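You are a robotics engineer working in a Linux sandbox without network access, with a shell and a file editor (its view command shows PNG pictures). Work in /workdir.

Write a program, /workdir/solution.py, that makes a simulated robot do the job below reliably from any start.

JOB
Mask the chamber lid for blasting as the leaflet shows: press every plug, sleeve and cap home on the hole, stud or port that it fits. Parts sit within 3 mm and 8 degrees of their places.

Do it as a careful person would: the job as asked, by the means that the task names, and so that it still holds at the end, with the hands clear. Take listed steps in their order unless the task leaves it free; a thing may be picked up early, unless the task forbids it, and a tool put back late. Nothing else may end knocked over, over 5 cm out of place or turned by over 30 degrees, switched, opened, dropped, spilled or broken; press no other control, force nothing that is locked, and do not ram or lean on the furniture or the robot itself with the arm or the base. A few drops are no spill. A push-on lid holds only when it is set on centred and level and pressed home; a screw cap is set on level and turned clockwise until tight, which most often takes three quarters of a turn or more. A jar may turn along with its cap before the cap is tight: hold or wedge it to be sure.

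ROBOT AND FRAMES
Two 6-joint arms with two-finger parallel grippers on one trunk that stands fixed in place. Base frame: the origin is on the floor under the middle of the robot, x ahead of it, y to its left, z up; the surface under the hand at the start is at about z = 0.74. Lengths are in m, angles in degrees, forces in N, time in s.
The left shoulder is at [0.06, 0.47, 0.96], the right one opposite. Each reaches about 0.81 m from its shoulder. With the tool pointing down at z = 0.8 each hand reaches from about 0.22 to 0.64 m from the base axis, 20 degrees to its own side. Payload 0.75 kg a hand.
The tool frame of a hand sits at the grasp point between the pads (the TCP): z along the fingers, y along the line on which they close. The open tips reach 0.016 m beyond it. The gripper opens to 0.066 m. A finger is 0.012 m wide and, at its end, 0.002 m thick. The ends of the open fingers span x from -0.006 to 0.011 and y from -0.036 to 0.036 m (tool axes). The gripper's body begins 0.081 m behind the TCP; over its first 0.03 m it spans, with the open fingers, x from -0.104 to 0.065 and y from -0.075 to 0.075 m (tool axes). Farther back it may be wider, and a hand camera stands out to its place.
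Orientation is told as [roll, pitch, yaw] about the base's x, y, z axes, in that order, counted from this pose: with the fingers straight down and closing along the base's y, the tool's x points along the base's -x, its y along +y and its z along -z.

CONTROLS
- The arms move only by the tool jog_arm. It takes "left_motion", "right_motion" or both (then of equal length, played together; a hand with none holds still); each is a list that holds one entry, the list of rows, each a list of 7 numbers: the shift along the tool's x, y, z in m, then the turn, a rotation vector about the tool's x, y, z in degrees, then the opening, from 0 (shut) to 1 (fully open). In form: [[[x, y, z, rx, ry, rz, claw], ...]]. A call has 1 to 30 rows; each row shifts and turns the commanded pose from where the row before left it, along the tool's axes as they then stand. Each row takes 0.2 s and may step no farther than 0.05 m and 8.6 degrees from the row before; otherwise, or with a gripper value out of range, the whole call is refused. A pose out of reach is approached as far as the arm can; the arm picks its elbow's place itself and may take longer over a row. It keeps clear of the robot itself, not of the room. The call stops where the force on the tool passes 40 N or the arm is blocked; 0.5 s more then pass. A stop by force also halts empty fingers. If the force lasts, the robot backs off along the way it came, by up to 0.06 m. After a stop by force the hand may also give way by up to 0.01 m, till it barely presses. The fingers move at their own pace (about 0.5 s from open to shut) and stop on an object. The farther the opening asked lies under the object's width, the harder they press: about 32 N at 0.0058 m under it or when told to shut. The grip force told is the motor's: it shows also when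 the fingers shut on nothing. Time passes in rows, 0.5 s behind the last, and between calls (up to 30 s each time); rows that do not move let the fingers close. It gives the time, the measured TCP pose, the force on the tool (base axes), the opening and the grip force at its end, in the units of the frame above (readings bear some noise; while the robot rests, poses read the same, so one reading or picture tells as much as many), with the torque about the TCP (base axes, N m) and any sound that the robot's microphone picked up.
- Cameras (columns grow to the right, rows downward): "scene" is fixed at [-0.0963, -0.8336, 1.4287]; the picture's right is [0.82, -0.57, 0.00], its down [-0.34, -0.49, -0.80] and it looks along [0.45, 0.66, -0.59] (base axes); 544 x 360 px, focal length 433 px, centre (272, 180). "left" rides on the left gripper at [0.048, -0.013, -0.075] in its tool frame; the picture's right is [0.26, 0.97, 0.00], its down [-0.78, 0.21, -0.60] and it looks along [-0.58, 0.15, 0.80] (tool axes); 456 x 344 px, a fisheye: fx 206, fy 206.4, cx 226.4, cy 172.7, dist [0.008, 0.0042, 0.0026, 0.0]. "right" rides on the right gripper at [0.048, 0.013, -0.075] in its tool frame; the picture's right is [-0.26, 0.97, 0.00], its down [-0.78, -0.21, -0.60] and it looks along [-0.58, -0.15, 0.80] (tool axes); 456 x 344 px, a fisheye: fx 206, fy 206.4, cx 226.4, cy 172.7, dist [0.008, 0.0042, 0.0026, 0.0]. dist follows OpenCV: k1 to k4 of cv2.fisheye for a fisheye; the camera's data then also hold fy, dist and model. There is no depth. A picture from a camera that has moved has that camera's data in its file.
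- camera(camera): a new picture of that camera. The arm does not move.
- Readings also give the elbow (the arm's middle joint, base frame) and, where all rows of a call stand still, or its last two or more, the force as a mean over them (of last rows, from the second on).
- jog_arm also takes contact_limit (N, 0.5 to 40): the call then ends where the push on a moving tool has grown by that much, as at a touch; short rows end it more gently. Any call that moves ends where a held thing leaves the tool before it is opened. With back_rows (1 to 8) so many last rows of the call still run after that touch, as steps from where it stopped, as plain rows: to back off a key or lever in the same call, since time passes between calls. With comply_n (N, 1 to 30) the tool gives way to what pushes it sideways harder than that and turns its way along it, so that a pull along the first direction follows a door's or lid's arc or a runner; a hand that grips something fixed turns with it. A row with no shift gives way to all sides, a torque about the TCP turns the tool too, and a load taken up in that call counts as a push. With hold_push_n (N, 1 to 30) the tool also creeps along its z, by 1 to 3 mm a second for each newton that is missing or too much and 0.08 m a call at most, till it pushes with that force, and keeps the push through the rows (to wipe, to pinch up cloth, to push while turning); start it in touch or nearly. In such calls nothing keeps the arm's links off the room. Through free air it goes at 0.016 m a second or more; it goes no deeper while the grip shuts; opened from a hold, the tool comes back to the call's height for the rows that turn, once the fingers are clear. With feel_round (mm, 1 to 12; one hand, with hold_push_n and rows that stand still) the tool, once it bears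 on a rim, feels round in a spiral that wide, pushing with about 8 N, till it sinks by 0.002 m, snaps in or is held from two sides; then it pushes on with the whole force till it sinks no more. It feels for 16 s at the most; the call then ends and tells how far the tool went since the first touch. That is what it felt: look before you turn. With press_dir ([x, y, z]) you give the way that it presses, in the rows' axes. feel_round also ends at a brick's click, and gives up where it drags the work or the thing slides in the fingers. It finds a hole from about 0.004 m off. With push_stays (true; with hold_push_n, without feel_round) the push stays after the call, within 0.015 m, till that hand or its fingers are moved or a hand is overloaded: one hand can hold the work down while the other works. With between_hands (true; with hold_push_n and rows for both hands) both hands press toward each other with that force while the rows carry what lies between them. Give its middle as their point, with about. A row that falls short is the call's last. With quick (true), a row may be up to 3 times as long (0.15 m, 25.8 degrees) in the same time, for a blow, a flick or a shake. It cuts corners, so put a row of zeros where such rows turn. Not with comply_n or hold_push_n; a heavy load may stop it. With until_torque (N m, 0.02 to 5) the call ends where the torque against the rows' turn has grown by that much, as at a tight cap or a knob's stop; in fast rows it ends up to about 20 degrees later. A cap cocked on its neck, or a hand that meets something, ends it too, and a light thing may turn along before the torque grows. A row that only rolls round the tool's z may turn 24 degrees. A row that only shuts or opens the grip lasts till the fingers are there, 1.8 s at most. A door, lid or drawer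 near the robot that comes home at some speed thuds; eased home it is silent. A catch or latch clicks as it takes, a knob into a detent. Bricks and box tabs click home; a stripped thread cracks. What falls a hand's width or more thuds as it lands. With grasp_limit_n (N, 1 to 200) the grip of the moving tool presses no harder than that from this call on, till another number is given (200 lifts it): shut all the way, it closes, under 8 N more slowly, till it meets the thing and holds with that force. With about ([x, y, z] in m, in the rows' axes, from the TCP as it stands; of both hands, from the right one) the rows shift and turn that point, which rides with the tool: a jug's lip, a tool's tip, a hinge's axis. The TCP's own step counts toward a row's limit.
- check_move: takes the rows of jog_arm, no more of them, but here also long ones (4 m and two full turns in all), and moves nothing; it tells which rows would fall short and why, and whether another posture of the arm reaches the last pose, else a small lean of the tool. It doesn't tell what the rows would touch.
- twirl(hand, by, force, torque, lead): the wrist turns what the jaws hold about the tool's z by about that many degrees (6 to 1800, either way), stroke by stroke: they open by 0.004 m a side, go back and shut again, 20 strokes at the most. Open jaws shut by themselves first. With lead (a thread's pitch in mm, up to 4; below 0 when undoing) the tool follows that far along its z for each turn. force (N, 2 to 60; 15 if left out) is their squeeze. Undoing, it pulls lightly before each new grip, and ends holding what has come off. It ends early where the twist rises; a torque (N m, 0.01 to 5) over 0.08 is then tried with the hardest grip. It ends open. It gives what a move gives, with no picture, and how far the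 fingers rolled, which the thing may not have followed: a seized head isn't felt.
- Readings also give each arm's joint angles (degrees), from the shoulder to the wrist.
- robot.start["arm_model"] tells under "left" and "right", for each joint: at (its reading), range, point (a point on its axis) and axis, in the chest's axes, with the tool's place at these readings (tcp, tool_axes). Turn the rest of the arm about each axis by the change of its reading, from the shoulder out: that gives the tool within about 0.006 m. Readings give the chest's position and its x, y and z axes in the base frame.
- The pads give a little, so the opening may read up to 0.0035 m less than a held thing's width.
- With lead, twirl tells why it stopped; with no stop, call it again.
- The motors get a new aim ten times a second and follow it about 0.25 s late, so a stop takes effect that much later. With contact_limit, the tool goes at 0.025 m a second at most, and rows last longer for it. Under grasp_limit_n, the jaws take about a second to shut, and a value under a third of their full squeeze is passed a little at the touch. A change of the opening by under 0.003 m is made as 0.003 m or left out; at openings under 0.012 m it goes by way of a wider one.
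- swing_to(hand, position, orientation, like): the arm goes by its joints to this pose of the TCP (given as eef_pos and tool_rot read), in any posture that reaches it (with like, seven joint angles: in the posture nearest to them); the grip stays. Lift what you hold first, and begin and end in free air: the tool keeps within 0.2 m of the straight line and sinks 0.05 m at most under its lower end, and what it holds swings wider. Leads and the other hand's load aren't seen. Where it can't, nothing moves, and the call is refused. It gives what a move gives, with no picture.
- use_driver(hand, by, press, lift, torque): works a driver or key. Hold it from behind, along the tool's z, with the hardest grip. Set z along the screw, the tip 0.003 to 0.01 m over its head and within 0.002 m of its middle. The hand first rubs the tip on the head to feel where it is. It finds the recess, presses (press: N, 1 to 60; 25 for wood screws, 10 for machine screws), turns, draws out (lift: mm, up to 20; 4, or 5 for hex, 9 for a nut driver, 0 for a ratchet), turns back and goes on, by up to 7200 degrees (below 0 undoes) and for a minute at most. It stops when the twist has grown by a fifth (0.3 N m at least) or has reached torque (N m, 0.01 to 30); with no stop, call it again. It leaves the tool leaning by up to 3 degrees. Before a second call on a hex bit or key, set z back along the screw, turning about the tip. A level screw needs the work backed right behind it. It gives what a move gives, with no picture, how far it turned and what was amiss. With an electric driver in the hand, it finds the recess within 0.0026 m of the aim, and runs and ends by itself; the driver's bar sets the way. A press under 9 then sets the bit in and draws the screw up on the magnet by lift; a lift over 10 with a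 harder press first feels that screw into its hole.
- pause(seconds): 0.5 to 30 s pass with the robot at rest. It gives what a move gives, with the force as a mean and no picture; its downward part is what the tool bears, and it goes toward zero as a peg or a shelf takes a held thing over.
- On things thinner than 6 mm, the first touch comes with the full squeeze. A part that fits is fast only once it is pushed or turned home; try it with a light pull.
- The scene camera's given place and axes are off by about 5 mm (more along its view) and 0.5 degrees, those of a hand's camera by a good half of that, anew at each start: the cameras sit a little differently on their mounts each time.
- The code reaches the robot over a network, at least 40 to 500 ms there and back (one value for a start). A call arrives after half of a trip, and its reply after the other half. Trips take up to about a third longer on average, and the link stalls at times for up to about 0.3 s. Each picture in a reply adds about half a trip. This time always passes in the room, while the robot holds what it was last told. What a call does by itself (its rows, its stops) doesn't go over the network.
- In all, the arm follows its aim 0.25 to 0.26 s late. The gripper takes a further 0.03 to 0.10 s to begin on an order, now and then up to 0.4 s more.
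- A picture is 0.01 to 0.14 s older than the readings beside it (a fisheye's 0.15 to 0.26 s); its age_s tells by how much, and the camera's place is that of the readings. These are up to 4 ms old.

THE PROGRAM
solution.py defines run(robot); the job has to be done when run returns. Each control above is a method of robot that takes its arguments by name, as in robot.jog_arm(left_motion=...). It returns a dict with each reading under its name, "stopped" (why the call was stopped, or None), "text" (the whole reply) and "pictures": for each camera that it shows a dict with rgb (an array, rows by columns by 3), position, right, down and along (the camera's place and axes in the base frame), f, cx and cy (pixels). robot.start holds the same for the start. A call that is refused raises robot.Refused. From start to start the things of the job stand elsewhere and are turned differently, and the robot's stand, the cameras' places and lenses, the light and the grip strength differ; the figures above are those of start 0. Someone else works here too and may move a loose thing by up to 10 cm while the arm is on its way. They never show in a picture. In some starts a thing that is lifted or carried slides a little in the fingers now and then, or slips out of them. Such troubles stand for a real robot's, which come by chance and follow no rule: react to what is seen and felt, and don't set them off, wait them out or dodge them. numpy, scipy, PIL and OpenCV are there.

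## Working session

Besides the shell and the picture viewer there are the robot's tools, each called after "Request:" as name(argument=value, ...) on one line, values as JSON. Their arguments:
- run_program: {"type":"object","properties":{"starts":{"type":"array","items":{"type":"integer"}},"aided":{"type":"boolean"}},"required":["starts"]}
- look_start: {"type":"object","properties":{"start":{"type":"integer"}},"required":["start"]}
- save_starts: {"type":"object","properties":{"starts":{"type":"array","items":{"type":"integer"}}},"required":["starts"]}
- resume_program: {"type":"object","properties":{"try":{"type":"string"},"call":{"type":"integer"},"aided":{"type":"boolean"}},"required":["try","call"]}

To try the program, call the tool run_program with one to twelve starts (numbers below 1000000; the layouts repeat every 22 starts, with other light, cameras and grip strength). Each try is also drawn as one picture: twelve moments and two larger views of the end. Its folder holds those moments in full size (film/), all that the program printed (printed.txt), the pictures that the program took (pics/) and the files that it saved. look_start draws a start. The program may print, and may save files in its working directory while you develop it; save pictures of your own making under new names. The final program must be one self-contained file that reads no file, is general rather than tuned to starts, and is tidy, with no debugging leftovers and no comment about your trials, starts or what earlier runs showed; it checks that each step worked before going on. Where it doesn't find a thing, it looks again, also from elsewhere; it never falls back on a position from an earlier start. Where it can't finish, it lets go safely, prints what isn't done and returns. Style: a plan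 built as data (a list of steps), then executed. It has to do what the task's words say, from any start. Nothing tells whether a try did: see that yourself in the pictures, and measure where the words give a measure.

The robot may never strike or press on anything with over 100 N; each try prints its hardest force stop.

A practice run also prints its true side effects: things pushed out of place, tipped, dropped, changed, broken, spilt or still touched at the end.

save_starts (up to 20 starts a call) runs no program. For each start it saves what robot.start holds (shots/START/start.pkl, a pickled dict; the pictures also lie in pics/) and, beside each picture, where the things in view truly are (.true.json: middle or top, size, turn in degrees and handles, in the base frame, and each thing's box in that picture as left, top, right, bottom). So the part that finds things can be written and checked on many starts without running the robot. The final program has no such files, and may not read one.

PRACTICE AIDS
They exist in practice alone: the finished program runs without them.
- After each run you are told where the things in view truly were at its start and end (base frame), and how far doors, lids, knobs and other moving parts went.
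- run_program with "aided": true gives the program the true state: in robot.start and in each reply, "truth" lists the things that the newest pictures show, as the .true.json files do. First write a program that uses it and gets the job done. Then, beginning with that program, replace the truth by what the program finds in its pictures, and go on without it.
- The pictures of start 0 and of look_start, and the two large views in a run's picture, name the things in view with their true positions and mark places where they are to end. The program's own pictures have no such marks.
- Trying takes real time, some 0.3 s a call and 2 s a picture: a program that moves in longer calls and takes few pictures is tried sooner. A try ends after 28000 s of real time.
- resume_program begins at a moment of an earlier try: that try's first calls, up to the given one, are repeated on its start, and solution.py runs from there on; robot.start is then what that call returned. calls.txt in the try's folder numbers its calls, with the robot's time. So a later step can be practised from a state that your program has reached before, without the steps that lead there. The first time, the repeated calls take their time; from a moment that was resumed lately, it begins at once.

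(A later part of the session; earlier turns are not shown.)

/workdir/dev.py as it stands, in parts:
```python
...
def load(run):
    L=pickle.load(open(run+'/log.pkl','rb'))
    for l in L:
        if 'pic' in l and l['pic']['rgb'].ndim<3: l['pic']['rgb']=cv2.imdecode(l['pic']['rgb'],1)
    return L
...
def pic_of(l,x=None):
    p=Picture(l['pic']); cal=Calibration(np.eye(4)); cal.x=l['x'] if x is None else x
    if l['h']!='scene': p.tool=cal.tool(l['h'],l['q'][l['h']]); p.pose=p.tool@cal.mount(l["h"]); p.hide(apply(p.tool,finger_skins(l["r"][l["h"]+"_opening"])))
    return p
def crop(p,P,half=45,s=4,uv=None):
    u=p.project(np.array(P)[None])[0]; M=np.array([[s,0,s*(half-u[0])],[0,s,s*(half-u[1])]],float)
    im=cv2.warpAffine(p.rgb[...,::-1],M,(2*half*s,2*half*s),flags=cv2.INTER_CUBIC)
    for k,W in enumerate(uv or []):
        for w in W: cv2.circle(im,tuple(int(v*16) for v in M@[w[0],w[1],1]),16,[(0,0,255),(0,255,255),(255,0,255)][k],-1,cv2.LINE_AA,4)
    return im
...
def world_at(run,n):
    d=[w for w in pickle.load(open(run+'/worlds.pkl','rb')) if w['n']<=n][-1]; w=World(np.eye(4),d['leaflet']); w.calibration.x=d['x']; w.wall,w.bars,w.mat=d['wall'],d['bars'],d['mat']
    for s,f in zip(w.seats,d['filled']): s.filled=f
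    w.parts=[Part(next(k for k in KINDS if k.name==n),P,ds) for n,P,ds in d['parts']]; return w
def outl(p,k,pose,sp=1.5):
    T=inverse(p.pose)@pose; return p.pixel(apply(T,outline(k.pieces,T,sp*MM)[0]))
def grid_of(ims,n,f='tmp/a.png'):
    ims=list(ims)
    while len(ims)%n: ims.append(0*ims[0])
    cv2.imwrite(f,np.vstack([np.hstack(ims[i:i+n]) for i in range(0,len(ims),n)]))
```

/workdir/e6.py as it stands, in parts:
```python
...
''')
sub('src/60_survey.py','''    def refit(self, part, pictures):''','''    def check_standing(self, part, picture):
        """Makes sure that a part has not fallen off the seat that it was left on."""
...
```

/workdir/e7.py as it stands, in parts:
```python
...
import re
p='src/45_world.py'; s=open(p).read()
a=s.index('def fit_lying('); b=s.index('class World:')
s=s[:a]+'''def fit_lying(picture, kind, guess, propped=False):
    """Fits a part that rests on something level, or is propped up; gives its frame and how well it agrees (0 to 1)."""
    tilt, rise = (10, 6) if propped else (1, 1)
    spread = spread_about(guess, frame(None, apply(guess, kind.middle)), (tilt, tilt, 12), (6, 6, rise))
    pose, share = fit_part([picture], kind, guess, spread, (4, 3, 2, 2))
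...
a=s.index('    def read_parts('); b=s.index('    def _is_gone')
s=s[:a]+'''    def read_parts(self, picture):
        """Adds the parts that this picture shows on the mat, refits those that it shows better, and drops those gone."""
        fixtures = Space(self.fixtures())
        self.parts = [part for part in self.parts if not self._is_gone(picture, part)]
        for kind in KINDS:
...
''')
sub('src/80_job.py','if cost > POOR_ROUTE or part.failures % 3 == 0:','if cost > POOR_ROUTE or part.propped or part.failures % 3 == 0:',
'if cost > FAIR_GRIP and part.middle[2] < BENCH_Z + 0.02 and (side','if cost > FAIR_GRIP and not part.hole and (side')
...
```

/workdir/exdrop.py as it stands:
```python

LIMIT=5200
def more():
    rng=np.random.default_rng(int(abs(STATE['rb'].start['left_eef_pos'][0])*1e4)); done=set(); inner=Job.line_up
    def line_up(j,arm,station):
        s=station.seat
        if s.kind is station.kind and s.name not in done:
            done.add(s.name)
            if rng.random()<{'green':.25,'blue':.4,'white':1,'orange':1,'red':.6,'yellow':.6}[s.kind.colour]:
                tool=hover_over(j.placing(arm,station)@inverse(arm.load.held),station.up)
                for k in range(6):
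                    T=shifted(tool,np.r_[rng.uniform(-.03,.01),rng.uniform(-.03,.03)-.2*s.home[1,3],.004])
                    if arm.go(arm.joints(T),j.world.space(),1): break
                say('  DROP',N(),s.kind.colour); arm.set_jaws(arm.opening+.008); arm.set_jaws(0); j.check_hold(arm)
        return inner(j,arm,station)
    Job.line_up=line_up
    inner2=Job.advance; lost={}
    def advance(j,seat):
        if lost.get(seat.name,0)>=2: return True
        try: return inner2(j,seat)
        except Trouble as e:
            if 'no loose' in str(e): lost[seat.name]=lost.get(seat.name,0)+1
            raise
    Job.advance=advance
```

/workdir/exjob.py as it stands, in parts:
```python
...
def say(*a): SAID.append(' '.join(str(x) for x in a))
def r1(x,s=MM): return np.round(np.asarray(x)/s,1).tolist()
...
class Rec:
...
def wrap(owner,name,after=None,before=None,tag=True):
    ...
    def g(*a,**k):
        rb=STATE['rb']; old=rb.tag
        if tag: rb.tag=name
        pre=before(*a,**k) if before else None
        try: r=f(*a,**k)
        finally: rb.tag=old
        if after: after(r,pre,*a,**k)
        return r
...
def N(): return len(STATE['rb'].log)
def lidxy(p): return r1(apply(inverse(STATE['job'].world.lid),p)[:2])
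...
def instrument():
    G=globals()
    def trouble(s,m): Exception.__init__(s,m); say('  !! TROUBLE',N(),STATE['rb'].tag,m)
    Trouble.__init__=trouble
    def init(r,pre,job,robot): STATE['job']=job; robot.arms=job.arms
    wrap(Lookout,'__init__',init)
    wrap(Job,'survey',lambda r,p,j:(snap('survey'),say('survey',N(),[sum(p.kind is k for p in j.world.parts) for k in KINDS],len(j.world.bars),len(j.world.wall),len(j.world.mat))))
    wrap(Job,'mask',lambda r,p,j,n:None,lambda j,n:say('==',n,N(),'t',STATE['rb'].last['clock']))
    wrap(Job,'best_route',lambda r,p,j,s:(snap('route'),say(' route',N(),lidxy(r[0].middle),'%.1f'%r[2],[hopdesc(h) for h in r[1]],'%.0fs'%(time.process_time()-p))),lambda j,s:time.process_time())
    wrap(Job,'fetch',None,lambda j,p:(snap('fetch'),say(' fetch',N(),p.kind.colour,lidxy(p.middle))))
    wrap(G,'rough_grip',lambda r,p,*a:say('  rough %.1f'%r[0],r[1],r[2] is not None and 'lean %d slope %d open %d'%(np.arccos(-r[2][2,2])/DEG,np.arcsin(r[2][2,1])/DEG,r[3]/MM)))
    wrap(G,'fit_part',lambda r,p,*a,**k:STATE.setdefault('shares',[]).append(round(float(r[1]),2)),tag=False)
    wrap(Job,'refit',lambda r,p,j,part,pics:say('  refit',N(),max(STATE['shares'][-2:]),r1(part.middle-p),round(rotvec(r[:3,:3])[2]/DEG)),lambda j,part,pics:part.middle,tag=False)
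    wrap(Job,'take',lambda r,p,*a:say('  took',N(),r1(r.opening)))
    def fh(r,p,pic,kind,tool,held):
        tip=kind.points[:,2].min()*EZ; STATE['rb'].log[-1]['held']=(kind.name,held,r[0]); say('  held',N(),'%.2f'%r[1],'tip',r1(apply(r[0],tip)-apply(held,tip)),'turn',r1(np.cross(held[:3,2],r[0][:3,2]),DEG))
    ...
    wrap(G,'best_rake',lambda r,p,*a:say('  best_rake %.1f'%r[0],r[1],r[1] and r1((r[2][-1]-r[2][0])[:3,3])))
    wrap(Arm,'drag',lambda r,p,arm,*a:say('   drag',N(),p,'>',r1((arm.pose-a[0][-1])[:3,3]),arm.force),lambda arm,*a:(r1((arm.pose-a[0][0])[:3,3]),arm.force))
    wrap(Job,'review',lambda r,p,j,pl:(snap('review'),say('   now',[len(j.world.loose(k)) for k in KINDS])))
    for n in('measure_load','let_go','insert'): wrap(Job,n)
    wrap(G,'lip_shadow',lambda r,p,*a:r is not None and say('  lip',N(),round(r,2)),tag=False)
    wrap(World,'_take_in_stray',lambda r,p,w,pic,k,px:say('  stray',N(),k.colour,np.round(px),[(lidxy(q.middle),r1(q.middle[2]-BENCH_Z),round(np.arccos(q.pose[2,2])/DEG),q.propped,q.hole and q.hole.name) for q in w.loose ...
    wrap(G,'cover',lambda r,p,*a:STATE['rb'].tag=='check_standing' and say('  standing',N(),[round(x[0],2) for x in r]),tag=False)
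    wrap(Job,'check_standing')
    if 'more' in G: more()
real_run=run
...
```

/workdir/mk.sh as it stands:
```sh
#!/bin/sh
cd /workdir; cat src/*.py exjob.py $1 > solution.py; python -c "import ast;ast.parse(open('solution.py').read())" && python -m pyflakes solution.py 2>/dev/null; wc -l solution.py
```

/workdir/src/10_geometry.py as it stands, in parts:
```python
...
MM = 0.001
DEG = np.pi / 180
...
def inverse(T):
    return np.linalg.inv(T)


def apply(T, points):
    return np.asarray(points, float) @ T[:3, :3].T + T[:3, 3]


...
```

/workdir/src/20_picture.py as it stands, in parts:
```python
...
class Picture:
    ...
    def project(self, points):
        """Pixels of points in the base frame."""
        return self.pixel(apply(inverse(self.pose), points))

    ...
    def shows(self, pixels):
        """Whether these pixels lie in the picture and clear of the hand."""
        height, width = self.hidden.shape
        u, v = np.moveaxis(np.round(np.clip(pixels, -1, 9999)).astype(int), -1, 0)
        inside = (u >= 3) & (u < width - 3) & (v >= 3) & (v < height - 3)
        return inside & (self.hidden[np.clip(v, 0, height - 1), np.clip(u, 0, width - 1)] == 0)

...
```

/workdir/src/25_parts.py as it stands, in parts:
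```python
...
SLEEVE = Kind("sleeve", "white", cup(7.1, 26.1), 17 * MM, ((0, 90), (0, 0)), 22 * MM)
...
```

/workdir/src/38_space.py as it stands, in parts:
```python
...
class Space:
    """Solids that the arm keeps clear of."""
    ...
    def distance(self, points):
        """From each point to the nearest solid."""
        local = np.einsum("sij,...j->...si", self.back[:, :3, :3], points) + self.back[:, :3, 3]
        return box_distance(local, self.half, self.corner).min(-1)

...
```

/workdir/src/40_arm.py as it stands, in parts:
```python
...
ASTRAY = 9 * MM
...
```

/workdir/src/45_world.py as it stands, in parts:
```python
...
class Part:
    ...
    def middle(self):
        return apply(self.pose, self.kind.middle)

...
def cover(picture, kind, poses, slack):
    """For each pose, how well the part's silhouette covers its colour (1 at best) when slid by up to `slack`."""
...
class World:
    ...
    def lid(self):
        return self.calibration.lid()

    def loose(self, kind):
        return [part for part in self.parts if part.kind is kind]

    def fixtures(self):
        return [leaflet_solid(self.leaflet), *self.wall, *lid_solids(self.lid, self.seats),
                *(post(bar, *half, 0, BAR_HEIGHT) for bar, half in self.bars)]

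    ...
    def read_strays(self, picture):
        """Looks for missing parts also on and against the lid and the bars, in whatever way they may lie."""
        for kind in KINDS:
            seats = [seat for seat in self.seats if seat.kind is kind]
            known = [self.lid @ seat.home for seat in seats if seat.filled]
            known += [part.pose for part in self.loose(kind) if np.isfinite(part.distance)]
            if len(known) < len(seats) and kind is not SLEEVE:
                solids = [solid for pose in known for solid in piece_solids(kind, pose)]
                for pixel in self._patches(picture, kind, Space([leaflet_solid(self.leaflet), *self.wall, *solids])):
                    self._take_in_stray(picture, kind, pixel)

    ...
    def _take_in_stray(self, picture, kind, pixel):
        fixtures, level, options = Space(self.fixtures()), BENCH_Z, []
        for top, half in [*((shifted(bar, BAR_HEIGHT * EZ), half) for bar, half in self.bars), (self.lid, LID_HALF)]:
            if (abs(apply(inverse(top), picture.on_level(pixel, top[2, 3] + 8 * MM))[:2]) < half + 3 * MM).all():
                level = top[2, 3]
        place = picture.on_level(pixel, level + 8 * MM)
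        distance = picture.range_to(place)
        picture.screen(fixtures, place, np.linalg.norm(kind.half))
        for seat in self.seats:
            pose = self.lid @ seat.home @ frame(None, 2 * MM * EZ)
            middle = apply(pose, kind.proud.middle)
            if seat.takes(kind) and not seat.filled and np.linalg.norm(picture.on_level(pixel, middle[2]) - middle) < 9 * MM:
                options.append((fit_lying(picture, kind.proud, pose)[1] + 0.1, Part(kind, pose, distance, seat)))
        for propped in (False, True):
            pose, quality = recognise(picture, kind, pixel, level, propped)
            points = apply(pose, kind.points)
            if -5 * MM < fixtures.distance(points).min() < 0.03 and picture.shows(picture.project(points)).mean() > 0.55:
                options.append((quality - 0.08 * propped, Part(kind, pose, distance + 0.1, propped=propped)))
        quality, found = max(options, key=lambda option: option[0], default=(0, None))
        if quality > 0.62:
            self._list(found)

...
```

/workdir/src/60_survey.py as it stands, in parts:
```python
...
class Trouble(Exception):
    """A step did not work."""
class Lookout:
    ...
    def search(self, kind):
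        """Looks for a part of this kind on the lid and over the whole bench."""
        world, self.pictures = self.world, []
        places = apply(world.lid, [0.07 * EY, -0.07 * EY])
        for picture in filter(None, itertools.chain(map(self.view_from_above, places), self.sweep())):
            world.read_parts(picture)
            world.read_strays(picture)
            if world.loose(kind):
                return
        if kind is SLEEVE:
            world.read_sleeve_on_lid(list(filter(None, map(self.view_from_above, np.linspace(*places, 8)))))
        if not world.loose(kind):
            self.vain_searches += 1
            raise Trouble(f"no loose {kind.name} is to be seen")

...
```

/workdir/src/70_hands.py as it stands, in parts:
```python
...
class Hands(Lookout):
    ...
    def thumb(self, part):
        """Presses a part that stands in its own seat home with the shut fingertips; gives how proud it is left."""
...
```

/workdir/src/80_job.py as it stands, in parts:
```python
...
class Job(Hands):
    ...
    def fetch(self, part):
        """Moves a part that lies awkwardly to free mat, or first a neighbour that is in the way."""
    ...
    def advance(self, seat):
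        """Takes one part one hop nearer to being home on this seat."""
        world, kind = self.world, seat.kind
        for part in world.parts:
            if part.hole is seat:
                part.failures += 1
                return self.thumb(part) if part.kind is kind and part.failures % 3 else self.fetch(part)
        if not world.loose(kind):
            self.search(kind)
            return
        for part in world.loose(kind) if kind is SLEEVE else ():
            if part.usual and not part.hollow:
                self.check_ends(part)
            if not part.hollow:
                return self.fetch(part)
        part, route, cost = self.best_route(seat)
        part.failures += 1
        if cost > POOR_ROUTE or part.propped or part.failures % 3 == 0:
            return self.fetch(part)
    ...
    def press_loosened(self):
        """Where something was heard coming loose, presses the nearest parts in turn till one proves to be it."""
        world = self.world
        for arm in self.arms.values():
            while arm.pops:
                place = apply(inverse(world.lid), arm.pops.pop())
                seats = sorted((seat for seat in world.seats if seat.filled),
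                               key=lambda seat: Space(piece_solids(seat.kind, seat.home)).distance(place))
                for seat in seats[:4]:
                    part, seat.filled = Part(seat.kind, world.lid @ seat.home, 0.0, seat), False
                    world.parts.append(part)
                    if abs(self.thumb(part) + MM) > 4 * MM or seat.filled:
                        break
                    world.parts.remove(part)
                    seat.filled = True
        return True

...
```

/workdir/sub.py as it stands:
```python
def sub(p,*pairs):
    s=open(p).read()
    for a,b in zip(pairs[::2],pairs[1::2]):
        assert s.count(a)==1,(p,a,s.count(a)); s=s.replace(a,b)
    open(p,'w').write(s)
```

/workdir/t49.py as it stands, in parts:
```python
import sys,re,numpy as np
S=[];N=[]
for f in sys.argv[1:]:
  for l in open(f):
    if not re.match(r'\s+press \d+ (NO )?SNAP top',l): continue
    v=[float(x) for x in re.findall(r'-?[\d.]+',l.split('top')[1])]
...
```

```bash
cd /workdir && python - <<'E'
from sub import sub
sub('src/80_job.py','''if abs(self.thumb(part) + MM) > 4 * MM or seat.filled:''','''if abs(self.thumb(part)) > 2.8 * MM or seat.filled:''')
E
sed -n '420,2000p' runs/029_start225/say.txt | grep -vE "bear|  held|refit|recover|lined|standing|lip|  now" | cut -c1-130 | awk '{printf "%s;", $0}' | sed 's/  */ /g' | cut -c1-6500
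```

```text
 route 785 [-152.3, -159.3] inf [] 2s; fetch 785 red [-152.3, -159.3]; rough 0.8 right lean 0 slope 0 open 57; took 794 45.9; put_aside 794; put_down 794; review 800; route 802 [-150.1, 10.0] 3.4 ['r b-15 l14 w57>seat'] 0s; took 810 45.9; enter 821 True [-0.1, -0.0, 2.6] tilt 0 F [0, 0, 2]; press 825 NO SNAP [-0.0, -0.1, 1.5] tilt 0 F [0, 0, 11]; thumb 828; press 836 NO SNAP top [-0.4, 1.1, 1.8] F [3, -1, 11]; press 839 SNAP top [-0.9, 1.4, 0.4] F [-5, 3, 22];== right upright port 841 t 1780.0; search 841; review 841; stray 843 red [262. 183.] [([8.8, 10.5], 53.8, 47, True, None)]; route 843 [8.8, 10.5] 4.2 ['r b-40 l8 w57>seat'] 0s; fetch 843 red [8.8, 10.5]; rough 0.7 right lean 8 slope 0 open 57; !! TROUBLE 859 take the jaws missed a wide cap; review 860; stray 862 red [231. 136.] []; search 862; review 862; stray 864 red [230. 205.] []; review 864; stray 866 red [220. 28.] []; stray 876 red [ 57. 191.] []; stray 882 red [194. 298.] []; stray 892 red [146. 93.] []; stray 897 red [343. 10.] []; stray 902 red [307. 188.] []; stray 906 red [263. 299.] []; !! TROUBLE 906 search no loose wide cap is to be seen; search 906; review 906; stray 908 red [219. 205.] []; review 908; stray 910 red [256. 33.] []; stray 918 red [201. 269.] []; stray 928 red [274. 283.] []; stray 928 red [231. 261.] []; stray 944 red [373. 103.] []; stray 955 red [140. 22.] []; !! TROUBLE 955 search no loose wide cap is to be seen;== left slanted port 955 t 2085.6; route 955 [22.8, 202.0] 3.0 ['l b-20 l20 w47>seat'] 0s; took 968 36.0; enter 977 True [-0.3, -0.2, 2.6] tilt 0 F [-4, 4, 4]; press 981 SNAP [0.2, 0.3, 0.7] tilt 0 F [6, -2, 10];== right slanted port 984 t 2135.0; route 984 [-153.2, -380.5] 2.8 ['r b-5 l3 w47>seat'] 0s; took 992 36.0; enter 1003 True [0.0, -0.2, 3.7] tilt 0 F [2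, 1, 1]; press 1006 SNAP [0.0, 0.1, 2.1] tilt 0 F [1, 1, 14];== rear left corner hole 1009 t 2188.9;== rear right corner hole 1009 t 2188.9;== front left corner hole 1009 t 2188.9;== front right corner hole 1009 t 2188.9;== middle front hole 1009 t 2188.9;== left front hole 1009 t 2188.9;== right front hole 1009 t 2188.9;== left stud 1009 t 2188.9;== right stud 1009 t 2188.9;== slot 1009 t 2188.9; route 1009 [-27.5, 3.5] 2.7 ['r b-35 l13 w53>seat'] 0s; fetch 1009 orange [-27.5, 3.5]; rough 0.0 right lean 3 slope 0 open 53; took 1019 42.9; put_aside 1019; put_down 1019; review 1025; stray 1027 red [56. 84.] [([0.7, -0.2], 61.7, 51, True, None)]; route 1027 [-149.3, 9.3] 5.2 ['r b45 l59 w53>seat'] 0s; fetch 1027 orange [-149.3, 9.3]; rough 0.0 right lean 0 slope 0 open 53; took 1039 42.9; put_aside 1039; put_down 1039; review 1045; route 1047 [-150.4, 8.1] 5.2 ['r b45 l59 w53>seat'] 0s; took 1056 42.9; enter 1075 True [0.8, 0.2, 6.5] tilt 1 F [-3, -3, 1]; press 1079 NO SNAP [1.0, 0.2, 5.9] tilt 2 F [-6, -4, 9]; thumb 1082; !! TROUBLE 1082 thumb the slot can't be pressed on; thumb 1082; !! TROUBLE 1082 thumb the slot can't be pressed on; fetch 1082 orange [-7.5, 0.5]; !! TROUBLE 1084 fetch a slot plug is not as it was seen; review 1084; stray 1086 orange [222. 115.] [([-8.0, 0.0], 53.8, 0, False, 'slot')]; thumb 1086; !! TROUBLE 1086 thumb the slot can't be pressed on; thumb 1086; !! TROUBLE 1086 thumb the slot can't be pressed on; fetch 1086 orange [-8.0, 0.0]; rough 0.0 right lean 6 slope 0 open 53; draw_out 1096; took 1101 43.2; put_aside 1101; put_down 1101; review 1107; route 1109 [-148.1, 11.4] 1.7 ['r b-20 l19 w53>seat'] 0s; took 1118 42.9; enter 1132 True [0.7, 0.2, 6.0] tilt 1 F [0, 1, 6]; press 1136 NO SNAP [0.5, 0.3, 5.0] tilt 1 F [-1, -1, 10]; thumb 1139; !! TROUBLE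 1139 thumb the slot can't be pressed on; thumb 1140; !! TROUBLE 1140 thumb the slot can't be pressed on; fetch 1140 orange [-8.0, 0.1]; rough 0.1 right lean 8 slope 0 open 53; draw_out 1150; !! TROUBLE 1156 draw_out a part is stuck in its seat; thumb 1157; !! TROUBLE 1157 thumb the slot can't be pressed on; thumb 1158; !! TROUBLE 1158 thumb the slot can't be pressed on; fetch 1158 orange [-9.9, -1.4]; rough 0.0 right lean 8 slope 0 open 53; draw_out 1167; !! TROUBLE 1173 draw_out a part is stuck in its seat;== left upright port 1173 t 2590.9;== right upright port 1174 t 2593.3;== left slanted port 1174 t 2593.3;== right slanted port 1174 t 2593.3;END 1176 t 2601.0 cpu 215 MB 737 unfilled ['right stud', 'slot', 'right upright port'];
```

```bash
cd /workdir && cat > t50.py <<'E'
# crops round a lid point: t50.py RUN x,y,z n...
from dev import *
run='runs/'+sys.argv[1]; L=pickle.load(open(run+'/log.pkl','rb')); c=np.array(eval(sys.argv[2]))*MM; ims=[]
for n in map(int,sys.argv[3:]):
    while L[n-1]['kind']!='cam': n+=1
    l=L[n-1]
    if l['pic']['rgb'].ndim<3: l['pic']['rgb']=cv2.imdecode(l['pic']['rgb'],1)
    p=pic_of(l); w=world_at(run,n); P=apply(w.lid,c)
    uv=[outl(p,q.kind,q.pose,3) for q in w.parts if np.linalg.norm(q.middle-P)<.06]
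    im=crop(p,P,75,2,[np.vstack(uv)] if uv else None); cv2.putText(im,str(n),(5,20),0,.7,(0,255,255),2); ims.append(im)
grid_of(ims,min(5,len(ims)))
E
python t50.py 029_start225 10,5,15 843 845 847 862 864 876 892 908 1027 1084
```

```text
(no output)
```

View /workdir/tmp/a.png

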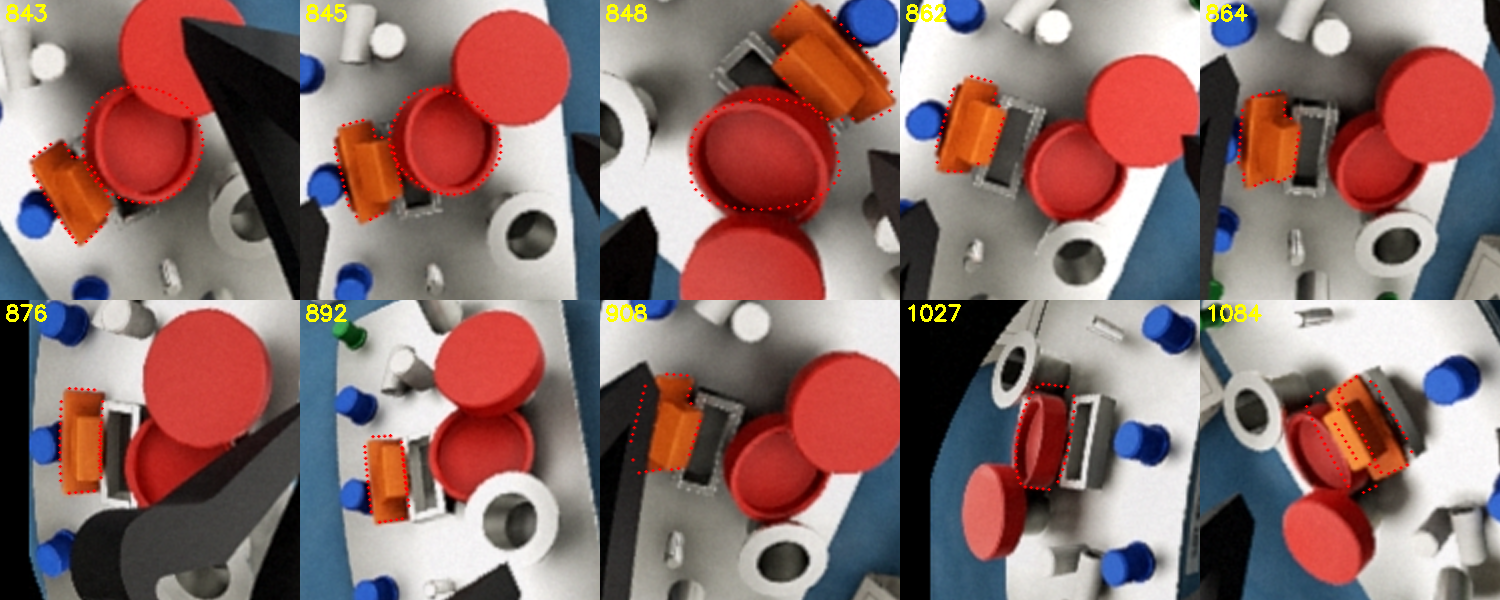

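```bash
cd /workdir && python - <<'E'
from sub import sub
sub('src/45_world.py','''    def fixtures(self):''','''    def lacks(self, kind):
        """Whether fewer loose parts of a kind are known for sure than there are bare seats for them."""
        bare = [seat for seat in self.seats if seat.kind is kind and not seat.filled]
        return sum(np.isfinite(part.distance) for part in self.loose(kind)) < len(bare)

    def fixtures(self):''','''            seats = [seat for seat in self.seats if seat.kind is kind]
            known = [self.lid @ seat.home for seat in seats if seat.filled]
            known += [part.pose for part in self.loose(kind) if np.isfinite(part.distance)]
            if len(known) < len(seats) and kind is not SLEEVE:
                solids''','''            if self.lacks(kind) and kind is not SLEEVE:
                known = [self.lid @ seat.home for seat in self.seats if seat.kind is kind and seat.filled]
                known += [part.pose for part in self.loose(kind) if np.isfinite(part.distance)]
                solids''')
sub('src/60_survey.py','''        """Looks for a part of this kind on the lid and over the whole bench."""
        world, self.pictures = self.world, []
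''','''        """Looks for one more part of this kind on the lid and over the whole bench."""
        world, known, self.pictures = self.world, len(self.world.loose(kind)), []
''','''            if world.loose(kind):
                return
''','''            if len(world.loose(kind)) > known:
                return
''','''        if not world.loose(kind):
            self.vain_searches += 1
            raise Trouble(f"no loose {kind.name} is to be seen")''','''        if len(world.loose(kind)) <= known:
            self.vain_searches += 1
            raise Trouble(f"a {kind.name} is nowhere to be seen")''')
sub('src/80_job.py','''        if not world.loose(kind):
            self.search(kind)
            return
''','''        if not world.loose(kind) or (world.lacks(kind) and not self.vain_searches):
            return self.search(kind)
        for part in world.parts:
            if part.middle[2] > world.lid[2, 3] and not part.hole and part.failures < 4:
                part.failures += 1
                return self.fetch(part)
''')
E
cat > t51.py <<'E'
# debug stray recognition: t51.py RUN colour n...
from dev import *
import dev
run='runs/'+sys.argv[1]; L=pickle.load(open(run+'/log.pkl','rb'))
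rec=dev.recognise
def R(p,k,px,level,propped=False):
    pose,q=rec(p,k,px,level,propped); pts=apply(pose,k.points)
    print('   ',k.colour,propped,'q %.2f cover %.2f'%(q,cover(p,k,[pose],0)[0][0]),np.round(apply(inverse(w.lid)@pose,k.middle)/MM),'tilt',round(np.arccos(pose[2,2])/DEG),'dist %.1f'%(Space(w.fixtures()).distance(pts).min()/MM),'vis %.2f'%p.shows(p.project(pts)).mean()); return pose,q
dev.recognise=R
for n in map(int,sys.argv[3:]):
    l=L[n-1]; l['pic']['rgb']=cv2.imdecode(l['pic']['rgb'],1); p=pic_of(l); w=world_at(run,n); w.parts=[q for q in w.parts if q.kind.colour!=sys.argv[2] or q.middle[2]<w.lid[2,3]]
    print(n); w.read_strays(p)
E
python t51.py 029_start225 red 843 862 864 892 908 1027
```

```text
843
    red False q 0.81 cover 0.90 [ 8. 10. 15.] tilt 0 dist -3.6 vis 0.77
    red True q 0.91 cover 0.91 [ 9. 10. 18.] tilt 47 dist -4.1 vis 0.79
862
    red False q 0.93 cover 0.96 [24. -1. 11.] tilt 1 dist -5.6 vis 0.67
    red True q 0.96 cover 0.96 [24.  0. 12.] tilt 172 dist -5.2 vis 0.68
864
    red False q 0.58 cover 0.89 [25. -4.  7.] tilt 0 dist -8.8 vis 0.72
    red True q 0.71 cover 0.92 [22.  9. 27.] tilt 26 dist -8.3 vis 0.64
892
    red False q 0.44 cover 0.93 [29. -2. 24.] tilt 91 dist 0.1 vis 0.85
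    red True q 0.82 cover 0.93 [24. -0. 13.] tilt 122 dist -10.6 vis 0.57
908
    red False q 0.65 cover 0.91 [25. -3.  8.] tilt 1 dist -7.7 vis 0.75
    red True q 0.80 cover 0.92 [25. -1. 12.] tilt 167 dist -6.1 vis 0.72
1027
    red False q 0.64 cover 0.88 [23.  0.  7.] tilt 0 dist -4.7 vis 0.76
    red True q 0.72 cover 0.90 [ 1. -0. 26.] tilt 51 dist 0.5 vis 0.76
```

```bash
cd /workdir && sed -i 's/if -5 \* MM < fixtures.distance(points).min() < 0.03 and/if -9 * MM < fixtures.distance(points).min() < 0.03 and/' src/45_world.py && for s in 221 227 232 236; do echo "-- $s"; grep -E "DROP|stray.*\(|TROUB|HEARD|rake [0-9]|fetch|put_aside" runs/029_start$s/say.txt | sed -E 's/\[ ?[0-9]+\. +[0-9]+\.\]//; s/!! TROUBLE//; s/put_aside [0-9]+/OK/; s/fetch [0-9]+ (\w+).*/F \1/' | awk '{printf "%s;", $0}' | sed 's/  */ /g' | cut -c1-2000; echo; done
```

```text
-- 221
 59 take a small plug is not as it was seen; DROP 71 green; 73 insert a small plug slipped out; DROP 164 green; 166 insert a small plug slipped out; stray 168 green [([34.9, -76.5], 43.4, 96, False, None)]; F green; OK; F green; OK; DROP 491 blue; 493 insert a large plug slipped out; stray 495 blue [([-62.2, -21.2], 51.0, 1, True, None)]; F blue; OK; DROP 596 white; 598 insert a sleeve slipped out; 714 search no loose sleeve is to be seen; 757 search no loose sleeve is to be seen; DROP 784 orange; 786 insert a slot plug slipped out; stray 789 orange [([-14.9, -26.9], 63.5, 32, True, None)]; F orange; OK; F red; OK; F red; OK; F red; OK; DROP 1007 yellow; 1009 insert a narrow cap slipped out; stray 1072 yellow [([-53.7, 77.6], 50.8, 27, True, None)]; F yellow; OK; 1164 insert the narrow cap does not go in at the right slanted port; OK; F yellow; OK; 1248 insert the narrow cap does not go in at the right slanted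 port; OK; 1259 take a narrow cap lies the other way up; F yellow; OK;

-- 227
 DROP 69 green; 71 insert a small plug slipped out; DROP 125 green; 127 insert a small plug slipped out; stray 192 green [([7.6, 69.1], 44.5, 95, False, None)]; stray 243 green [([64.9, -92.4], 43.4, 95, False, None)]; 247 take a small plug is not as it was seen; stray 249 green [([61.1, -78.9], 46.2, 3, True, None)]; F green; OK; F green; OK; DROP 295 green; 297 insert a small plug slipped out; DROP 341 blue; 343 insert a large plug slipped out; stray 345 blue [([-33.2, -57.9], 45.6, 96, False, None)]; DROP 444 blue; 446 insert a large plug slipped out; DROP 522 white; 524 insert a sleeve slipped out; F white; OK; DROP 619 white; 621 insert a sleeve slipped out; 670 search no loose sleeve is to be seen; 720 search no loose sleeve is to be seen; DROP 750 orange; 752 insert a slot plug slipped out; stray 754 orange [([-14.9, 16.4], 67.8, 145, True, None)]; F orange; OK; F red; OK; DROP 954 yellow; 956 insert a narrow cap slipped out; stray 994 yellow [([12.7, 69.9], 54.3, 90, False, None)]; F yellow; OK; 1081 insert the narrow cap does not go in at the right slanted port; OK; F yellow; 1091 fetch a narrow cap lies the other way up; 1117 line_up the hand did not get there;

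-- 232
 DROP 134 green; 136 insert a small plug slipped out; stray 259 green [([39.6, -80.3], 53.3, 1, True, None)]; F green; OK; DROP 292 green; 294 insert a small plug slipped out; stray 296 green [([-99.1, -170.6], 7.0, 95, False, None)]; 472 check_ends a sleeve is not as it was seen; DROP 488 white; 490 insert a sleeve slipped out; F white; OK; DROP 600 white; 602 insert a sleeve slipped out; 643 search no loose sleeve is to be seen; 696 search no loose sleeve is to be seen; DROP 721 orange; 723 insert a slot plug slipped out; stray 725 orange [([-27.1, -0.4], 53.9, 123, False, None)]; F orange; 727 fetch a slot plug is not as it was seen; stray 729 orange [([-28.0, -1.1], 51.0, 155, True, None)]; F orange; OK; F orange; OK; DROP 874 red; 876 insert a wide cap slipped out; 919 search no loose wide cap is to be seen; stray 922 red [([24.2, -1.3], 57.9, 48, True, None)]; F red; HEARD 933 take heard: pop; OK; 944 take a wide cap lies the other way up; F red; OK; DROP 1070 yellow; 1072 insert a narrow cap slipped out;

-- 236
 DROP 153 green; 155 insert a small plug slipped out; DROP 281 green; 283 insert a small plug slipped out; stray 285 green [([-54.0, -104.0], 41.9, 0, False, 'front right corner hole')]; F green; 304 fetch a small plug is not as it was seen; DROP 513 white; 515 insert a sleeve slipped out; 603 search no loose sleeve is to be seen; 643 search no loose sleeve is to be seen; DROP 671 orange; 673 insert a slot plug slipped out; stray 675 orange [([-13.9, -14.4], 58.9, 141, True, None)]; F orange; OK; DROP 744 red; 746 insert a wide cap slipped out; stray 793 red [([36.2, 75.2], 44.9, 0, False, None)]; 796 take a wide cap lies the other way up; F red; HEARD 805 take heard: pop; OK; F red; OK; DROP 876 red; 878 insert a wide cap slipped out; stray 882 red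 [([56.8, -89.7], 50.5, 34, True, None)]; F red; OK; 908 take a wide cap lies the other way up; F red; OK; DROP 1012 yellow; 1014 insert a narrow cap slipped out; 1076 take a narrow cap lies the other way up; DROP 1112 yellow; 1114 insert a narrow cap slipped out; stray 1116 yellow [([36.9, -86.4], 54.4, 90, False, None)]; 1129 take a narrow cap slipped out; stray 1133 yellow [([55.6, -76.1], 43.0, 1, False, None)]; 1155 measure_load the hand did not get there; 1159 take a narrow cap lies the other way up;
```

```bash
cd /workdir && python - <<'E'
from sub import sub
sub('exjob.py','''    if 'more' in G: more()''','''    import sys
    wrap(Arm,'reset_aim',None,lambda arm:sys._getframe(2).f_code.co_name=='follow' and say('   ASTRAY',N(),STATE['rb'].tag,r1(sys._getframe(2).f_locals['miss'],DEG)),tag=False)
    wrap(Job,'press_loosened',None,lambda j:any(a.pops for a in j.arms.values()) and say('  LOOSENED',N()))
    wrap(World,'read_sleeve_on_lid',lambda r,p,w,pics:say('  SLEEVE ON LID',N(),len(pics),[lidxy(q.middle) for q in w.loose(SLEEVE)]))
    if 'more' in G: more()''','''lambda j,n:say('==',n,N(),'t',STATE['rb'].last['clock']))''','''lambda j,n:next(s for s in j.world.seats if s.name==n).filled or say('==',n,N(),'t',STATE['rb'].last['clock']))''')
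sub('exdrop.py',"'no loose' in","'nowhere' in")
E
cat > g.sh <<'E'
#!/bin/sh
# g.sh RUNNO : short digest of the logs
for f in /workdir/runs/$1_*/say.txt; do echo "-- $(basename $(dirname $f))"; grep -E "TROUB|STOP|HEARD|REACH|END|LATE|fetch|  rake|enter .* False|search|SLID|draw_out|ASTRAY|LOOSENED|SLEEVE ON|REFUSED|Error|DROP" $f | sed -E 's/!! TROUBLE/!/; s/(STOPPED [0-9]+ \w+).*/\1/' | awk '{printf "%s;", $0}' | sed 's/  */ /g' | cut -c1-${2:-1100}; echo; done
E
chmod +x g.sh; ./mk.sh
```

```text
2519 solution.py
```

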